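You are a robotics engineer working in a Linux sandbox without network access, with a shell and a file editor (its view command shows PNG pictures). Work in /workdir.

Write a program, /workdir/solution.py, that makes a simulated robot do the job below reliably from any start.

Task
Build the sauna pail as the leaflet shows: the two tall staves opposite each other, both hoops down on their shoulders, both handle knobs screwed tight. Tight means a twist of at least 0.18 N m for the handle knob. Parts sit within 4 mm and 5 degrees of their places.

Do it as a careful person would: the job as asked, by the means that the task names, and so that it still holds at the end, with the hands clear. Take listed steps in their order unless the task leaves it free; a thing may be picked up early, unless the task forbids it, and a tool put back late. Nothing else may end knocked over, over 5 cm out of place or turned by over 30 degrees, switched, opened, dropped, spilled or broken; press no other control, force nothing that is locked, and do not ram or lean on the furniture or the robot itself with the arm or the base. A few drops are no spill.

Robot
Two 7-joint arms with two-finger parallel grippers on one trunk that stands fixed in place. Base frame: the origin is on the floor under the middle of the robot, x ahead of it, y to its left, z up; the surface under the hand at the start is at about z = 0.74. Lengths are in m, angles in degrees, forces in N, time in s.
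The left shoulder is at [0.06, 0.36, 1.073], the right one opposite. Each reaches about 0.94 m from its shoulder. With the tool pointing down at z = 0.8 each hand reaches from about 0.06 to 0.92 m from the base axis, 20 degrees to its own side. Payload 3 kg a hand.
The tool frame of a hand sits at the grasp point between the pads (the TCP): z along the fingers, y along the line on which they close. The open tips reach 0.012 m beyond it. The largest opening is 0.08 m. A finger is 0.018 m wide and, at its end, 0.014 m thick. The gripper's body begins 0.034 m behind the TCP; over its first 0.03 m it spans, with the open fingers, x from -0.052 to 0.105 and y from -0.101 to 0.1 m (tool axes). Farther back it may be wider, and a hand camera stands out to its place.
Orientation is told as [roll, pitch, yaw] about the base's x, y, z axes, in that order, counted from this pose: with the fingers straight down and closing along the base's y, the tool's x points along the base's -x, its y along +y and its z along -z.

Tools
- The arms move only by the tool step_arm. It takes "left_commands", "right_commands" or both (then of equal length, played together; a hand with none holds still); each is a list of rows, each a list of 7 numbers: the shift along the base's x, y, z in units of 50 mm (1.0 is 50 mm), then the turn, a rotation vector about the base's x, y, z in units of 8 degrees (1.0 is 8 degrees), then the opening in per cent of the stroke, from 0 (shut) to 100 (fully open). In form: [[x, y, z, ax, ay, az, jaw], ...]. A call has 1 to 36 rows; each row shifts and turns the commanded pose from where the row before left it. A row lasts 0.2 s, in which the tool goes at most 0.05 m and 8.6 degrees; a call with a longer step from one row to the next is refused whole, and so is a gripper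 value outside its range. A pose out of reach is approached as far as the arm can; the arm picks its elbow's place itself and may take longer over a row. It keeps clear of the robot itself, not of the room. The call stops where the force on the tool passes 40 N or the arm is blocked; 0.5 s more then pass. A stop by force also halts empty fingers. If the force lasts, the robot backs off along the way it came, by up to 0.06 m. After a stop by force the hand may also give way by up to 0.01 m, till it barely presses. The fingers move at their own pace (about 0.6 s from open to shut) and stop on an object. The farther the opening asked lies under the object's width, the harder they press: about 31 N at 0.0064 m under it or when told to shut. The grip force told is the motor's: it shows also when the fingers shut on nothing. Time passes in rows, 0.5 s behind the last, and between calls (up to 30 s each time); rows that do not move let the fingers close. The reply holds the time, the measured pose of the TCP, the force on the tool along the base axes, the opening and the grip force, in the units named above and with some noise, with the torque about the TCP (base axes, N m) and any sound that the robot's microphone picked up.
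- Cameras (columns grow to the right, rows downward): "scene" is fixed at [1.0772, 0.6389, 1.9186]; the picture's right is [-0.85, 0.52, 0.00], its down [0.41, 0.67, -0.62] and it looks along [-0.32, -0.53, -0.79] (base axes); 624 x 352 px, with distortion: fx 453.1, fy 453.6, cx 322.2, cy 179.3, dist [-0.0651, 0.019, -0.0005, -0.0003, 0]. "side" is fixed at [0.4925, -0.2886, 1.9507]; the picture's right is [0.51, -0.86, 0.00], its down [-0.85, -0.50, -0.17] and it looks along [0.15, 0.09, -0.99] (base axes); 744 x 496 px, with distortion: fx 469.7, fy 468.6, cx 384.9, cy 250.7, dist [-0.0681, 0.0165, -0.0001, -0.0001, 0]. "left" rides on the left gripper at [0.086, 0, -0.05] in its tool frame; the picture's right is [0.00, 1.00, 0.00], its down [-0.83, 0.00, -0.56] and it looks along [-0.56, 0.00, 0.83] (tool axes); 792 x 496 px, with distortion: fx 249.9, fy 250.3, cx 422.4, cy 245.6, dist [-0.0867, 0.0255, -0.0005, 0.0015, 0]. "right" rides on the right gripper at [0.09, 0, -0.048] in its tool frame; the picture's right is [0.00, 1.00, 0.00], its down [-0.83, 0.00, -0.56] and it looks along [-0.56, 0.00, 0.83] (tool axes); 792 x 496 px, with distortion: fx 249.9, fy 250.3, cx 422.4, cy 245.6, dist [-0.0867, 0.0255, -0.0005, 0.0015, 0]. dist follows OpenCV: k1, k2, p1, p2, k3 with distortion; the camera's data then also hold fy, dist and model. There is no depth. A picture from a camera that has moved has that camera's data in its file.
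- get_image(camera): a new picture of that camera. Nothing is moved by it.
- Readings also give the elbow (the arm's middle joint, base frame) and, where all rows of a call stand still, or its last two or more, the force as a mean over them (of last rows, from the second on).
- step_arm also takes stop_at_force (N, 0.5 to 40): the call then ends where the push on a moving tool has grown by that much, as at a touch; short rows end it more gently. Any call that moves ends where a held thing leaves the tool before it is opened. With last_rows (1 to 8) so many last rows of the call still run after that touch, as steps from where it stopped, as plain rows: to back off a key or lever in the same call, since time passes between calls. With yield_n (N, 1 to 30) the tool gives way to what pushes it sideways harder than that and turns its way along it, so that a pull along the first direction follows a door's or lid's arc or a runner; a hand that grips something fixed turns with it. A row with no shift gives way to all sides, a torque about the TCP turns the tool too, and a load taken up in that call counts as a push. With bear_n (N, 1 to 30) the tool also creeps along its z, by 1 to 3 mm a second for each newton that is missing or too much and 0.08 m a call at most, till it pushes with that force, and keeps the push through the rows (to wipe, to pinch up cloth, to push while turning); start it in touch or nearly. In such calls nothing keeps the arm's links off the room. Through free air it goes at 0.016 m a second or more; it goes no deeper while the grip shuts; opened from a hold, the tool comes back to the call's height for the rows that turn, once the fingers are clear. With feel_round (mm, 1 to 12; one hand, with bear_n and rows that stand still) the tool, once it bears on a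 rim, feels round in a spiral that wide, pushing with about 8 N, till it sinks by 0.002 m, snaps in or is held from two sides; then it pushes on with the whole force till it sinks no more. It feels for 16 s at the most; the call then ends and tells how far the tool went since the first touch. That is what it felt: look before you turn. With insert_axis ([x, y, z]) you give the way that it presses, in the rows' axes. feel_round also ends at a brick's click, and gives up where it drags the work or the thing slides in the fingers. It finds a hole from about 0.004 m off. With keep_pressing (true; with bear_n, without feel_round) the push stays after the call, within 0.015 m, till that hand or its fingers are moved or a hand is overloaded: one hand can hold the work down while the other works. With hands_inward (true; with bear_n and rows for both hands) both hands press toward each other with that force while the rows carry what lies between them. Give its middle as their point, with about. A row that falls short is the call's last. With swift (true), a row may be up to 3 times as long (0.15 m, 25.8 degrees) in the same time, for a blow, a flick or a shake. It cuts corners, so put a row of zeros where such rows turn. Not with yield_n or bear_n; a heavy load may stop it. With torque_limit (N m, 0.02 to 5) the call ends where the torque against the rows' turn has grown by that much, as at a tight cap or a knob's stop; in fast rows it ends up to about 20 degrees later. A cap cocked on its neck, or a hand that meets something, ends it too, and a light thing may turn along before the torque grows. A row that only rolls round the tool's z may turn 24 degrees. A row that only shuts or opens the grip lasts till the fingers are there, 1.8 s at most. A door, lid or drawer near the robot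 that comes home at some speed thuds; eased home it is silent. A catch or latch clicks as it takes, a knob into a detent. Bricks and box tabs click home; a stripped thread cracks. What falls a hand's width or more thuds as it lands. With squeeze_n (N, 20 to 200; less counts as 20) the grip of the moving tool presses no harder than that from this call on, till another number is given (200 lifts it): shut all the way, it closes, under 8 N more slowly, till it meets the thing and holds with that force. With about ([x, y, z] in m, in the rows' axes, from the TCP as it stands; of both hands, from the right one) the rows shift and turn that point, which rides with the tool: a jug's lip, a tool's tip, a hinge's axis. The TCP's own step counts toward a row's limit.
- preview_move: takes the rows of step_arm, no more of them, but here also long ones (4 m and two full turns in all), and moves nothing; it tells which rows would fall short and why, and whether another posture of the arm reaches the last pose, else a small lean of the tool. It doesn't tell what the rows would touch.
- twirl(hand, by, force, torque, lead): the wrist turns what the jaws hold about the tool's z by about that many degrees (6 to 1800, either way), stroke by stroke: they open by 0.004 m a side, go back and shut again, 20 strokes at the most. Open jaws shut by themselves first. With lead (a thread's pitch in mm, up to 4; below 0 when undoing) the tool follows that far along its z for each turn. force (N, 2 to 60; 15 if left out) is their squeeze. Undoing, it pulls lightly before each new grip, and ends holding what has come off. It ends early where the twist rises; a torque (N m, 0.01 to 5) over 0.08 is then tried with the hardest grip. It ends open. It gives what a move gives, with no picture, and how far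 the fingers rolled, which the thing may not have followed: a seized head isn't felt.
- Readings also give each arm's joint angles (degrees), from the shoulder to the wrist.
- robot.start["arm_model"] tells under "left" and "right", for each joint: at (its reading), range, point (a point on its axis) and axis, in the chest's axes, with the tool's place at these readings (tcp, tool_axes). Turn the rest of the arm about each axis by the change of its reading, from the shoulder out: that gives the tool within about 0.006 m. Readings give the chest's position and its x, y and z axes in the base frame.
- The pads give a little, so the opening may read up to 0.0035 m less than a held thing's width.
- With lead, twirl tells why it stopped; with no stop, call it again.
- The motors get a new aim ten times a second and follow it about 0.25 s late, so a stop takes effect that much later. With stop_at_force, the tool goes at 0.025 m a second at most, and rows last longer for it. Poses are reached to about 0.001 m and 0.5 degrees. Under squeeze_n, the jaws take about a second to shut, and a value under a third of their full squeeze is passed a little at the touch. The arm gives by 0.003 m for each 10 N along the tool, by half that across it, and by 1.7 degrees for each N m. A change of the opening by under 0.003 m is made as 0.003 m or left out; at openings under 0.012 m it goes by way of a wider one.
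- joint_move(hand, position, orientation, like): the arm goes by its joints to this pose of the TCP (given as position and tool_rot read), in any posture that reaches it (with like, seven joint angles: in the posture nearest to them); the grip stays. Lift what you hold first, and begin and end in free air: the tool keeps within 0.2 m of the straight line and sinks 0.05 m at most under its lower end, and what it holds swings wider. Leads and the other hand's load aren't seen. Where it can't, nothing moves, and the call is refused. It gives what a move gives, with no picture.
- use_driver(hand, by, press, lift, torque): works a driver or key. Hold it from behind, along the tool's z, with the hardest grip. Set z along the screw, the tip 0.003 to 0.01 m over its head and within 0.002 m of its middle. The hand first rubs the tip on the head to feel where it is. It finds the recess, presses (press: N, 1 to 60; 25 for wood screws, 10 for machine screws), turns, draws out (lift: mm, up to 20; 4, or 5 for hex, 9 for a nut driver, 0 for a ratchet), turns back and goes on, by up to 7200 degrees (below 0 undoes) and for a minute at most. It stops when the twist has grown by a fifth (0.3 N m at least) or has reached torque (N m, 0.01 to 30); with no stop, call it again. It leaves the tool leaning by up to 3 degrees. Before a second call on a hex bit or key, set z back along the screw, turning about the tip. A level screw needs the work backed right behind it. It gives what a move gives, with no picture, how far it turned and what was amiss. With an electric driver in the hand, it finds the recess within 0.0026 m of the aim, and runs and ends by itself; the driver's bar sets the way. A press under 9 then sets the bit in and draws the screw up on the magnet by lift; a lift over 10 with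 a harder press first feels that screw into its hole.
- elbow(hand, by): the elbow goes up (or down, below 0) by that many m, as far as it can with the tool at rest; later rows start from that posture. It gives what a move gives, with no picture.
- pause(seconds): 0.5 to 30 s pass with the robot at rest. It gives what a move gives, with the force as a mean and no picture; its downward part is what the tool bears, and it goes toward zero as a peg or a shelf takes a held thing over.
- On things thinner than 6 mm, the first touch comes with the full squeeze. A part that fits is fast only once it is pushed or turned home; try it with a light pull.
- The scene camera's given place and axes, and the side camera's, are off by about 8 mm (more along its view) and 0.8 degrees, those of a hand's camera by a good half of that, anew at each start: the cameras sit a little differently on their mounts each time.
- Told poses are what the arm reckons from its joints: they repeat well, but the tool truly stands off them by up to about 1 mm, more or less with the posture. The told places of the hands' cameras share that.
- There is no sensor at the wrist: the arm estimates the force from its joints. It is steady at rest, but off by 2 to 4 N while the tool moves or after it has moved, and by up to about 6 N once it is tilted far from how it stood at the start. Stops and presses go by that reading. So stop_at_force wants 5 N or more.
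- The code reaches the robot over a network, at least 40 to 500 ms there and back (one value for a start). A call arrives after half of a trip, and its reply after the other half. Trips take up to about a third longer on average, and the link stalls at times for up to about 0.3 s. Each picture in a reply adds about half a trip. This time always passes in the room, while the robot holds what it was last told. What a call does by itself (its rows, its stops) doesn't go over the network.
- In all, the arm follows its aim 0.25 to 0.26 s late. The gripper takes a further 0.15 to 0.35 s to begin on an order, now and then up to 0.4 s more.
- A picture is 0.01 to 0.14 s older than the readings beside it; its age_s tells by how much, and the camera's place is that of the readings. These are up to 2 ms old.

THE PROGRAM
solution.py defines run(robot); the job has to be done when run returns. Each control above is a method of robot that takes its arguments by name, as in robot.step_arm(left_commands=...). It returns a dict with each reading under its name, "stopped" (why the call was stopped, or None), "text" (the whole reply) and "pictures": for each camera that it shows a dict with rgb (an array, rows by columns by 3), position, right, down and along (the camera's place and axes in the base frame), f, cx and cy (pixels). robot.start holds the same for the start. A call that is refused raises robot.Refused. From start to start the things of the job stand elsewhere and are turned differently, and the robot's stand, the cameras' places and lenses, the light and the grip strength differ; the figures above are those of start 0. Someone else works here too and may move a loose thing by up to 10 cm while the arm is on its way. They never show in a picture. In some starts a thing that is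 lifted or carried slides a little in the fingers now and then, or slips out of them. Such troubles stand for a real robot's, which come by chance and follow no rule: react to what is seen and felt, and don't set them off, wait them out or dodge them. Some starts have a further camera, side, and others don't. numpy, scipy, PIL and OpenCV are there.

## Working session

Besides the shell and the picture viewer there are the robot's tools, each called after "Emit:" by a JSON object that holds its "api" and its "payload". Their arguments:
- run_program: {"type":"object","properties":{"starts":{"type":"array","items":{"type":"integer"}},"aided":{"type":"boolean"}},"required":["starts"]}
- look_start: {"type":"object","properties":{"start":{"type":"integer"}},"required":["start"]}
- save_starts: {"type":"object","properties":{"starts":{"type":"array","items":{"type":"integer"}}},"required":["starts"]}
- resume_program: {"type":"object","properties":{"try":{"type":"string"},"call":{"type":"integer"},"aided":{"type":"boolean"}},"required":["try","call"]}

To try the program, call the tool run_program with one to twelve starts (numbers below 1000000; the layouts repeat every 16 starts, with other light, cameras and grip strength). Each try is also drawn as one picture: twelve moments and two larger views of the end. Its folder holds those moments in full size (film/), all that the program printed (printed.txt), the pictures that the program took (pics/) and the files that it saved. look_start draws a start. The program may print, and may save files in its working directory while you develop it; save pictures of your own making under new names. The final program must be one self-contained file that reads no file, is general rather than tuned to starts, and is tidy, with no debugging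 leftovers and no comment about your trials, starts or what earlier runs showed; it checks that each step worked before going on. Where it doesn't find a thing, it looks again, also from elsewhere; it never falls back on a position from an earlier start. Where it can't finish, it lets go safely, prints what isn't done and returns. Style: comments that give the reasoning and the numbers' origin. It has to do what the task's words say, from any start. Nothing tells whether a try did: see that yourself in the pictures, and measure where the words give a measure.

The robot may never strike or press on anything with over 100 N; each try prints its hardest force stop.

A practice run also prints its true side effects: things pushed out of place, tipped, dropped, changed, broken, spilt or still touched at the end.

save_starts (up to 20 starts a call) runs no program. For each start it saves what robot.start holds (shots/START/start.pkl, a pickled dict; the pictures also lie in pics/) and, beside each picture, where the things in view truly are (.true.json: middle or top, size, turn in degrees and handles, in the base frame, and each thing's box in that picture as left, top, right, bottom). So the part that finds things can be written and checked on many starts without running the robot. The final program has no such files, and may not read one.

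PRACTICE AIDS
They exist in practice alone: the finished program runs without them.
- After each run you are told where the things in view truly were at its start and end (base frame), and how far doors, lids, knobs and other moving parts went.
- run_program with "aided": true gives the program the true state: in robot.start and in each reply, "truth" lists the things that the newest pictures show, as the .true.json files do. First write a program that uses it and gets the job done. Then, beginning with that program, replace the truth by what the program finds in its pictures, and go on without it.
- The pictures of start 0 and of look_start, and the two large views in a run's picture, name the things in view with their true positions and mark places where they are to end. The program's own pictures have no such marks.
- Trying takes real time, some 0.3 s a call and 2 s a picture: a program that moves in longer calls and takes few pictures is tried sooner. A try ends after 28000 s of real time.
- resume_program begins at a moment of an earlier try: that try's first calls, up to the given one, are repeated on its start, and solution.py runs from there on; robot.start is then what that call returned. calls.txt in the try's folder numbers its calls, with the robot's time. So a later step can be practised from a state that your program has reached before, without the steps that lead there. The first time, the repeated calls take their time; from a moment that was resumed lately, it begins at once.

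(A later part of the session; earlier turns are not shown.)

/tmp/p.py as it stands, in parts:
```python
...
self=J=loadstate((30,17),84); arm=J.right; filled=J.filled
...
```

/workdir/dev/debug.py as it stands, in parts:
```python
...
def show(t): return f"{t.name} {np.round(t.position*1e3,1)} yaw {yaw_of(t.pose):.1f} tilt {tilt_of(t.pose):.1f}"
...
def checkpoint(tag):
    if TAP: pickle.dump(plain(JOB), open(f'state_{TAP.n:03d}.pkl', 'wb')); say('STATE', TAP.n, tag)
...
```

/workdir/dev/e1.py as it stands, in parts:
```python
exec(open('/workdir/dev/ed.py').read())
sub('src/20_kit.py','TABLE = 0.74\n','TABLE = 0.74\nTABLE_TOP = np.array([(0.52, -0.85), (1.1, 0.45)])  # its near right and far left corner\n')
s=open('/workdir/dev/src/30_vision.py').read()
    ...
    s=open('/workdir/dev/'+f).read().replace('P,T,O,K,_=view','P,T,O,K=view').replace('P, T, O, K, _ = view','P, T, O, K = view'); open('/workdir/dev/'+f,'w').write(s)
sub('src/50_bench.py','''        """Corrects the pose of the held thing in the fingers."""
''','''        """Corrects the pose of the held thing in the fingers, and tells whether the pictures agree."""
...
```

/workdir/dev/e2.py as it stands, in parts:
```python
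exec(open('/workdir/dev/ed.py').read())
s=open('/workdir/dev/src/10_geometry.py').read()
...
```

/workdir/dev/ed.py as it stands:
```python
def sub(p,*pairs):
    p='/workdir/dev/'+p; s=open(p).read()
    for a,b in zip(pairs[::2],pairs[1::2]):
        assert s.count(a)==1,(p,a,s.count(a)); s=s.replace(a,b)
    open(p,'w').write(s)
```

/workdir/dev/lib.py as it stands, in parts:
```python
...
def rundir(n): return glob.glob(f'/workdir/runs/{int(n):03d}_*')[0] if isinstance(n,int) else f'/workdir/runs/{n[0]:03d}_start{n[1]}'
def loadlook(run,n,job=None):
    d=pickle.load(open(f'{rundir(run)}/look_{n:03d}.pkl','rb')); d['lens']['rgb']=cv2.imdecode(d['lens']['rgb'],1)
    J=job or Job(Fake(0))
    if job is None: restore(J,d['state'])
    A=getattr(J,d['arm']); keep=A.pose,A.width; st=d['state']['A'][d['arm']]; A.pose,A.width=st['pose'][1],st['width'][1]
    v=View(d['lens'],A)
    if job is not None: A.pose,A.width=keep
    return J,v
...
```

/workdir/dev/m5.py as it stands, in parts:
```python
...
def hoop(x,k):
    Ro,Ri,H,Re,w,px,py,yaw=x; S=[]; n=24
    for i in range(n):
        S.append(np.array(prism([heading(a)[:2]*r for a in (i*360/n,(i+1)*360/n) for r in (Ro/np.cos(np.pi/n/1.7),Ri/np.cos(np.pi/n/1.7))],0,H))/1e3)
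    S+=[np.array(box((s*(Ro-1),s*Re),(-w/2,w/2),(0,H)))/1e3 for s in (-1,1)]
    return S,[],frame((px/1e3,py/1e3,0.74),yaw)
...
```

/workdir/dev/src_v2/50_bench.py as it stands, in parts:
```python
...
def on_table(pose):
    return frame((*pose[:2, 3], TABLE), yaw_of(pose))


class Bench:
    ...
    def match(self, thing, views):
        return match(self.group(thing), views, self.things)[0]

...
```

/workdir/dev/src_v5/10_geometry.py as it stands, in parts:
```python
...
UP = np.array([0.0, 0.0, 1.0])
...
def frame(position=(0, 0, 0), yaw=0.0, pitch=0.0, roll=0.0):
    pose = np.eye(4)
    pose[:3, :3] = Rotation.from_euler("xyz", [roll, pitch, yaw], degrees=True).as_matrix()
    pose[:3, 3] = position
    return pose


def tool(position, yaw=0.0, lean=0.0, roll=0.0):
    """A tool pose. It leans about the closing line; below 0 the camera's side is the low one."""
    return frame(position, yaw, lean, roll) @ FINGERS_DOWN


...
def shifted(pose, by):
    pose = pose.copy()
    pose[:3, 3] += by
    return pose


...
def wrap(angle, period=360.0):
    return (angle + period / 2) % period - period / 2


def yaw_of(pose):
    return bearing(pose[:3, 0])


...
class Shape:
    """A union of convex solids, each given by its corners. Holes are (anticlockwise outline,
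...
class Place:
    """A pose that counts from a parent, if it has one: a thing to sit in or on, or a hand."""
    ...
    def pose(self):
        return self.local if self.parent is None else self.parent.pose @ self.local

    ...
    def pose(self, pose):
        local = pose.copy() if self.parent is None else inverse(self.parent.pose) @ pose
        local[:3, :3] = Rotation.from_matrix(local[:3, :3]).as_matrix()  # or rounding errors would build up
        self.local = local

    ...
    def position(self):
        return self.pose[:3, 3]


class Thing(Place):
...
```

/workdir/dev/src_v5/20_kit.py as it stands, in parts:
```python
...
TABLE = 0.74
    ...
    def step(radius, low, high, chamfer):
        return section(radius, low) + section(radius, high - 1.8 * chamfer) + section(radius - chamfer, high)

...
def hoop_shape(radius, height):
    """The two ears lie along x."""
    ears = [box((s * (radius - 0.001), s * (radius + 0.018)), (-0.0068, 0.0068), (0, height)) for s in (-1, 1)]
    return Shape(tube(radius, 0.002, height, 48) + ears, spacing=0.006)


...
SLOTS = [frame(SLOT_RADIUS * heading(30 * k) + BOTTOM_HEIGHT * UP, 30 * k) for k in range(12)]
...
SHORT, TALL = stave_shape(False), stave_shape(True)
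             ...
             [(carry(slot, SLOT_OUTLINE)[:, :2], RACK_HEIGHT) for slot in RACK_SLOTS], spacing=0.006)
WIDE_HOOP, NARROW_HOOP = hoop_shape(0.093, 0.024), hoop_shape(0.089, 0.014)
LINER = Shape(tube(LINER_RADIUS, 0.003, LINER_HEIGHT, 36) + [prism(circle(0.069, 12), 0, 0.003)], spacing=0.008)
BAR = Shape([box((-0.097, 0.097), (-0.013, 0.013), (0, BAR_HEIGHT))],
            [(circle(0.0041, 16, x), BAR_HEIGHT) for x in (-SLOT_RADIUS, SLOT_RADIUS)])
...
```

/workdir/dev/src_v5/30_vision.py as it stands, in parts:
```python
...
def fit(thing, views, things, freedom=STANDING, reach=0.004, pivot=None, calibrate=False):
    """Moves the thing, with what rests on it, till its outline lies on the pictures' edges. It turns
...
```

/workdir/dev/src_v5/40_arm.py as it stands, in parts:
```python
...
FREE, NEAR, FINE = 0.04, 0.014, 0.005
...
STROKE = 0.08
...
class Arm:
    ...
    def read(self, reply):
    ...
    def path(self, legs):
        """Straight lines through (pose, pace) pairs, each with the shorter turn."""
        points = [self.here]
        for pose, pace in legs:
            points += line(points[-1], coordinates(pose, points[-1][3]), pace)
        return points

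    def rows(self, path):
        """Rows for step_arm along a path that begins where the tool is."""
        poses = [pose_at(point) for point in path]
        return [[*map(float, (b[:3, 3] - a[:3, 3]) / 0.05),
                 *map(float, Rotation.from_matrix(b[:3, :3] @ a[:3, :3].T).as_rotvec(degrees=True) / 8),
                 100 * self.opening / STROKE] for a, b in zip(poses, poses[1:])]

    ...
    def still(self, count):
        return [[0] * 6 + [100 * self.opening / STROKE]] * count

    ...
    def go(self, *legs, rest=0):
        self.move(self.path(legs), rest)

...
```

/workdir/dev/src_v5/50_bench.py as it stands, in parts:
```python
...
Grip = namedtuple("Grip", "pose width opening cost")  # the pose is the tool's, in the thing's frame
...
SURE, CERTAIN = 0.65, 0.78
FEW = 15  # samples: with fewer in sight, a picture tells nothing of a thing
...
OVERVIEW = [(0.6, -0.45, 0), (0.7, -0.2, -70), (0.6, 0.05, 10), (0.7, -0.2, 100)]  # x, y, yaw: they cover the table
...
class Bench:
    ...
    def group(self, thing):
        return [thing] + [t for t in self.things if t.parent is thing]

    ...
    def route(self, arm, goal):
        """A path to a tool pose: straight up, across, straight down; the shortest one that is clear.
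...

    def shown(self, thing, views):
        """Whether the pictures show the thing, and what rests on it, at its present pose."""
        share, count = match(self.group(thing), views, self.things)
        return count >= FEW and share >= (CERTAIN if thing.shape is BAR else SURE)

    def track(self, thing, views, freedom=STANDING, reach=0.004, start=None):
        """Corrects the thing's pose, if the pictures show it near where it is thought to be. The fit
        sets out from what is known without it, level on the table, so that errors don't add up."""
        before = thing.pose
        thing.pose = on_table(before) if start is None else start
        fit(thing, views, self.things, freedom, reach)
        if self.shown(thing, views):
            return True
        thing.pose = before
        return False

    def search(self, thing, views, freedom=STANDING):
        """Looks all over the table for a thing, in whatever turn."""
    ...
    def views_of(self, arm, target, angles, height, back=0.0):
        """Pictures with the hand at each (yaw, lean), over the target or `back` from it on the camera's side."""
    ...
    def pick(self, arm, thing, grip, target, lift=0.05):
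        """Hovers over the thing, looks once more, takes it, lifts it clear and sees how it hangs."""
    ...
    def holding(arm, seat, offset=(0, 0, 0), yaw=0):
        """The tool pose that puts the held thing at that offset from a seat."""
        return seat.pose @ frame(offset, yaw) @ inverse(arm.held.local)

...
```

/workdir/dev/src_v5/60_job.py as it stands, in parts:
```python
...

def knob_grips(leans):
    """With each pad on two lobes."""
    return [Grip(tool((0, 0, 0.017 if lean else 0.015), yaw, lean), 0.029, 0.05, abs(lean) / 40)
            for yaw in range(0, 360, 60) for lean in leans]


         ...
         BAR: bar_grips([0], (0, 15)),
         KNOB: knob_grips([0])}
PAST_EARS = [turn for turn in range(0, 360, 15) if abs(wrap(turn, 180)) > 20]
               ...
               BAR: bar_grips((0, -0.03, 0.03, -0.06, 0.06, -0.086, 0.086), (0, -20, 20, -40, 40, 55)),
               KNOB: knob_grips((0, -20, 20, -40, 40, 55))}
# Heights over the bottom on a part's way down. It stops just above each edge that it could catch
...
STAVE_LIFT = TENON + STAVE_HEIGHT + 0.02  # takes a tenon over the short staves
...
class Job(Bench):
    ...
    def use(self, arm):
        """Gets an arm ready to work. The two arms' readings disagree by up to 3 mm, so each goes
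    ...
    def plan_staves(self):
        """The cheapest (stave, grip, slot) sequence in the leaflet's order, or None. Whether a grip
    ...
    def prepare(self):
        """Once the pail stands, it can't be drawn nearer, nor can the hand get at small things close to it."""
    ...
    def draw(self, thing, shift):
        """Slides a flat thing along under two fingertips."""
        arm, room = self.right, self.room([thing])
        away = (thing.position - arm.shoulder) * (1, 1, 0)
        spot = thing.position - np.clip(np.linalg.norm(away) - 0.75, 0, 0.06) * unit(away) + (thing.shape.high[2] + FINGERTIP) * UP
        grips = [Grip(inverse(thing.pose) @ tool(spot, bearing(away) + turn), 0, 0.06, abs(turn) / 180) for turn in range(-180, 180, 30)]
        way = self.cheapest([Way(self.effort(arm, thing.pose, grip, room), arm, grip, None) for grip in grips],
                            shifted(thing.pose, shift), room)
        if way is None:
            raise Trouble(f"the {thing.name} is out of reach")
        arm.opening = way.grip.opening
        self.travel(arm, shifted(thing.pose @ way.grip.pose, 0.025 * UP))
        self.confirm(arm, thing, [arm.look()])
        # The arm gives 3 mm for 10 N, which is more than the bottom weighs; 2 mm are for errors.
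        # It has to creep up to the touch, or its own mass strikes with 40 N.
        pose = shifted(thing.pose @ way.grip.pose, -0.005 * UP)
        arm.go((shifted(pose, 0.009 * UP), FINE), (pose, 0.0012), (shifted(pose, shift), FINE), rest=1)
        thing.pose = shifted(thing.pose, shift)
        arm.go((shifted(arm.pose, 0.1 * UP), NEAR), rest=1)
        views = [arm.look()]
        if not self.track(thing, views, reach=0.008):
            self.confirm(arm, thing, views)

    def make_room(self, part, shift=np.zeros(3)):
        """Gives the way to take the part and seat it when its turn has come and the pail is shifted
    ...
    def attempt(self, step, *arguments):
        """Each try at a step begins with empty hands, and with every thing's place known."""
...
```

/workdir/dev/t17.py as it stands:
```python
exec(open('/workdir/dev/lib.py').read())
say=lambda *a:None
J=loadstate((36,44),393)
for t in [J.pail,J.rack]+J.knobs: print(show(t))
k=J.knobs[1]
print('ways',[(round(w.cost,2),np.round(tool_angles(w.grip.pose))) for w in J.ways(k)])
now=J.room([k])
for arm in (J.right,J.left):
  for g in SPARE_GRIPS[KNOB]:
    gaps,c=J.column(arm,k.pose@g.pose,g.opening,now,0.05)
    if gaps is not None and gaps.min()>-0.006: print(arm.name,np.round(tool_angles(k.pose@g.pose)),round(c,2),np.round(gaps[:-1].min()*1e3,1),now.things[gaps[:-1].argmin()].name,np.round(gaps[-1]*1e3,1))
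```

```bash
cd /workdir; cat > /tmp/e.py <<'E'
exec(open('/workdir/dev/ed.py').read())
sub('src/60_job.py',
'''        arm.go((shifted(pose, 0.009 * UP), FINE), (pose, 0.0012), (shifted(pose, shift), FINE), rest=1)
        thing.pose = shifted(thing.pose, shift)
''','''        arm.step(arm.rows(arm.path([(shifted(pose, 0.009 * UP), FINE), (pose, 0.0012), (shifted(pose, shift), FINE)])))
        thing.pose = shifted(thing.pose, (arm.position - pose[:3, 3]) * (1, 1, 0))  # as far as it got
''',
'''def knob_grips(leans):
    """With each pad on two lobes."""
    return [Grip(tool((0, 0, 0.017 if lean else 0.015), yaw, lean), 0.029, 0.05, abs(lean) / 40)
            for yaw in range(0, 360, 60) for lean in leans]
''','''def knob_grips(pitch, leans):
    """Best with each pad on two lobes."""
    return [Grip(tool((0, 0, 0.017 if lean else 0.015), yaw, lean), 0.029, 0.05, abs(lean) / 40 + bool(yaw % 60))
            for yaw in range(0, 360, pitch) for lean in leans]
''',
'KNOB: knob_grips([0])}','KNOB: knob_grips(60, [0])}',
'KNOB: knob_grips((0, -20, 20, -40, 40, 55))}','KNOB: knob_grips(30, (0, -15, -30, 20, 35, 50))}')
sub('src/50_bench.py',
'''        before = thing.pose
        thing.pose = on_table(before) if start is None else start
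        fit(thing, views, self.things, freedom, reach)
        if self.shown(thing, views):
            return True
        thing.pose = before
        return False
''','''        before, found = thing.pose, []
        # Only its ears tell how a hoop is turned, and the fit finds them from 4 degrees off at most.
        for turn in (0, -6, 6, -12, 12, -18, 18) if thing.shape in (WIDE_HOOP, NARROW_HOOP) else [0]:
            thing.pose = (on_table(before) if start is None else start) @ frame(yaw=turn)
            fit(thing, views, self.things, freedom, reach)
            share, count = match(self.group(thing), views, self.things)
            if count >= FEW and share >= (CERTAIN if thing.shape is BAR else SURE):
                found.append((share - abs(turn) / 1000, thing.pose))
        thing.pose = max(found, key=lambda result: result[0], default=(0, before))[1]
        return bool(found)
''',
'''    def shown(self, thing, views):
        """Whether the pictures show the thing, and what rests on it, at its present pose."""
        share, count = match(self.group(thing), views, self.things)
        return count >= FEW and share >= (CERTAIN if thing.shape is BAR else SURE)

''','')
E
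python /tmp/e.py; grep -n "shown" dev/src/*.py dev/*.py | head; cat > dev/t18.py <<'E'
exec(open('/workdir/dev/lib.py').read())
say=lambda *a:None
import re,sys
for k in (26,27,30,31,37,38,39,40,41,42,43,44):
    n=None; out=[]
    for l in open(rundir((36,k))+'/log.txt'):
        m=re.match(r'#(\d+) get_image',l)
        if m: n=int(m[1])
        m=re.search(r'track (wide|narrow) hoop ok.*yaw (\S+)',l)
        if m:
            J,v=loadlook((36,k),n); t=getattr(J,m[1]); ok=J.track(t,[v],reach=0.004)
            out.append(f"{n}{m[1][0]}:{wrap(yaw_of(t.pose)-float(m[2])):.1f}/{match([t],[v],J.things)[0]:.2f}")
    print(k,' '.join(out))
E
python dev/t18.py; python dev/t17.py
```

```text
26 235w:-0.0/0.92 245w:0.3/0.92 247w:0.0/0.90 271n:0.0/0.95
27 210w:-0.0/0.85 235n:0.0/0.96
30 221w:2.7/0.89 231w:5.6/0.90 233w:-0.0/0.84 253n:-0.0/0.90 263n:0.1/0.90 266n:0.0/0.98
31 218w:-0.0/0.88 228w:0.0/0.87 231w:-0.0/0.87 252n:0.0/0.96
37 234w:-6.4/0.89 244w:-11.8/0.89 246w:-0.0/0.89 272n:0.0/0.95
38 210w:-0.0/0.99 220w:5.5/0.95 222w:7.5/0.88 226w:8.1/0.87 230w:7.0/0.90 254n:-0.0/0.95
39 213w:1.8/0.87 223w:0.0/0.83 225w:0.0/0.93 251n:0.0/0.91
40 211w:-0.0/0.83 235n:0.0/0.98
41 213w:-0.0/0.82 233n:0.0/0.91 243n:-0.1/0.92 246n:0.0/0.93
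42 223w:-0.0/0.91 233w:-0.1/0.91 235w:0.0/0.92 241w:-0.0/0.98 243w:0.0/0.91 264n:-0.0/0.95
43 205w:0.0/0.84 230n:-0.0/0.95
44 212w:-0.0/0.88 220w:-0.0/0.97 222w:0.0/0.83 244w:0.1/0.92 246w:0.0/0.86 267n:-0.0/0.96
pail [ 703.1 -267.9  738.6] yaw 0.8 tilt 0.1
rack [615.6 132.2 739.9] yaw -178.1 tilt 0.1
first knob [ 783.4 -267.6  976.6] yaw 52.2 tilt 0.2
second knob [ 612.7 -371.7  739.8] yaw 4.3 tilt 0.0
ways [(np.float64(0.24), array([0., 0., 0.])), (np.float64(0.62), array([60.,  0.,  0.])), (np.float64(0.24), array([120.,   0.,   0.])), (np.float64(0.24), array([180.,   0.,   0.])), (np.float64(0.24), array([-120.,    0.,    0.])), (np.float64(0.24), array([-60.,   0.,   0.]))]
right [ 34. -30.   0.] 0.23 13.8 wide hoop 2.4
right [ 64. -30.   0.] 0.0 6.2 handle bar 2.4
right [-176.   20.   -0.] 0.01 -4.8 short stave 2.9
right [-116.   35.   -0.] 0.01 -5.7 short stave 2.2
right [-116.   50.   -0.] 0.1 13.0 short stave 2.5
right [-86.  50.  -0.] 0.0 0.8 wide hoop 2.5
```

```bash
cd /workdir; cat > /tmp/e.py <<'E'
exec(open('/workdir/dev/ed.py').read())
sub('src/20_kit.py',
'''WIDE_HOOP, NARROW_HOOP = hoop_shape(0.093, 0.024), hoop_shape(0.089, 0.014)
''','''WIDE_HOOP, NARROW_HOOP = hoop_shape(0.093, 0.024), hoop_shape(0.089, 0.014)
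EARS = {hoop: Shape(hoop.solids[-2:], spacing=0.003) for hoop in (WIDE_HOOP, NARROW_HOOP)}
''')
sub('src/50_bench.py',
'''        before, found = thing.pose, []
        # Only its ears tell how a hoop is turned, and the fit finds them from 4 degrees off at most.
        for turn in (0, -6, 6, -12, 12, -18, 18) if thing.shape in (WIDE_HOOP, NARROW_HOOP) else [0]:
            thing.pose = (on_table(before) if start is None else start) @ frame(yaw=turn)
            fit(thing, views, self.things, freedom, reach)
            share, count = match(self.group(thing), views, self.things)
            if count >= FEW and share >= (CERTAIN if thing.shape is BAR else SURE):
                found.append((share - abs(turn) / 1000, thing.pose))
        thing.pose = max(found, key=lambda result: result[0], default=(0, before))[1]
        return bool(found)
''','''        before = thing.pose
        thing.pose = on_table(before) if start is None else start
        fit(thing, views, self.things, freedom, reach)
        share, count = match(self.group(thing), views, self.things)
        if count < FEW or share < (CERTAIN if thing.shape is BAR else SURE):
            thing.pose = before
            return False
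        if thing.shape in EARS:
            self.find_ears(thing, views)
        return True

    def find_ears(self, hoop, views):
        """A hoop's ring matches in any turn. It is turned to where its ears show best, if they do show."""
        def evidence(turn):
            ears = Thing("ears", EARS[hoop.shape], hoop.pose @ frame(yaw=turn))
            share, count = match([ears], views, self.things + [ears])
            return count * (2 * share - 1)

        if evidence(0) < FEW / 3:
            turn = max(np.arange(-90, 90, 1.0), key=evidence)
            if evidence(turn) >= FEW:
                hoop.pose = hoop.pose @ frame(yaw=turn)
''')
E
python /tmp/e.py; sed -i 's|out.append(f"{n}{m\[1\]\[0\]}:{wrap(yaw_of(t.pose)-float(m\[2\])):.1f}/{match(\[t\],\[v\],J.things)\[0\]:.2f}")|e=Thing("e",EARS[t.shape],t.pose); s,c=match([e],[v],J.things+[e]); out.append(f"{n}{m[1][0]}:{wrap(yaw_of(t.pose)-float(m[2])):.1f}/{s:.2f}x{c:.0f}")|' dev/t18.py; time python dev/t18.py
```

```text
26 235w:-0.0/0.00x0 245w:0.3/0.00x0 247w:0.0/0.82x17 271n:0.0/0.92x12
27 210w:-0.0/0.91x11 235n:0.0/1.00x12
30 221w:0.0/0.00x0 231w:-0.0/0.00x0 233w:-0.0/0.88x17 253n:-0.0/0.00x0 263n:0.1/0.00x0 266n:0.0/0.92x12
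31 218w:-0.0/1.00x2 228w:0.0/1.00x2 231w:-0.0/1.00x21 252n:0.0/1.00x12
37 234w:-0.0/0.00x0 244w:0.5/0.00x0 246w:-0.0/0.76x17 272n:0.0/1.00x12
38 210w:-0.0/0.00x0 220w:-0.0/0.00x2 222w:0.0/0.00x17 226w:0.0/0.00x17 230w:0.0/0.00x29 254n:-0.0/1.00x12
39 213w:0.0/0.00x0 223w:0.0/0.00x0 225w:0.0/0.88x17 251n:0.0/1.00x12
40 211w:-0.0/1.00x17 235n:0.0/0.92x12
41 213w:-0.0/0.94x17 233n:0.0/1.00x4 243n:-0.1/1.00x5 246n:0.0/1.00x12
42 223w:-0.0/0.00x0 233w:-0.1/0.00x0 235w:0.0/0.94x17 241w:-0.0/1.00x4 243w:0.0/0.94x17 264n:-0.0/1.00x12
43 205w:0.0/0.82x17 230n:-0.0/0.83x6
44 212w:-0.0/0.71x17 220w:-0.0/1.00x21 222w:0.0/0.76x17 244w:0.1/0.86x29 246w:0.0/0.88x17 267n:-0.0/0.92x12
real	0m25.567s
user	0m25.539s
sys	0m0.174s
```

```bash
cd /workdir; sed -i 's/            if evidence(turn) >= FEW:/            if evidence(turn) >= FEW \/ 2:/' dev/src/50_bench.py; python dev/t18.py | tr ' ' '\n' | grep -v -e ':-\?0\.[0-5]/' | tr '\n' ' '
cat > dev/m_drop.py <<'E'

def MAIN(robot):
    job = Job(robot); arm = job.right
    rnd = np.random.default_rng(int(robot.start['pictures']['scene']['rgb'].sum()))
    def drop(thing, goal, lo=0.0, hi=1.0):
        path = job.route(arm, goal); rows = arm.rows(path)
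        i = int(len(rows) * rnd.uniform(lo, hi)); rows = rows[:i + 2]
        for r in rows[max(0, i - 1):]: r[6] = 100 * arm.grip.opening / STROKE
        thing.place = Place(arm.grasp, arm); arm.held = None; arm.opening = arm.grip.opening
        arm.step(rows + arm.still(3)); arm.lost = thing; thing.place = Place(on_table(thing.pose))
        say('DROPPED', show(thing), 'row', i); checkpoint('dropped'); p = thing.position.copy()
        job.things.remove(thing)
        for x, y, yaw, lean in [(*p[:2], 0, 0), (*p[:2], 90, 0), (*p[:2], -90, 0), (*p[:2], 0, 30), *[(*o, 0) for o in OVERVIEW]]:
            job.views_of(arm, np.array([x, y, TABLE]), [(yaw, lean)], 0.3)
        say('VIEWS DONE'); job.things.append(thing); arm.lost = None
    job.attempt(job.find_parts)
    k = rnd.integers(0, 11)
    while len(job.filled) < k: job.attempt(job.next_stave)
    if not job.filled: job.prepare()
    stave, grip, slot = job.plan_staves()[0]; seat = Place(SLOTS[slot], job.pail)
    job.pick(job.use(arm), stave, grip, seat, STAVE_LIFT)
    drop(stave, job.holding(arm, seat, (0.006, 0, 0.06 if stave.shape is TALL else STAVE_LIFT)), 0.1, 0.9)
    knob = job.knobs[0]; way = job.make_room(knob)
    job.pick(arm, knob, way.grip, way.seat)
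    drop(knob, job.holding(arm, way.seat, (0, 0, 0.02)), 0.0, 0.75)
E
python dev/build.py dev dev/m_drop.py
```

```text
26 27 30 31 37 38 210w:1.0/0.00x0 220w:4.0/1.00x3 222w:8.0/0.94x17 230w:7.0/0.94x17 39 40 41 42 241w:-1.0/1.00x4 43 44 
```

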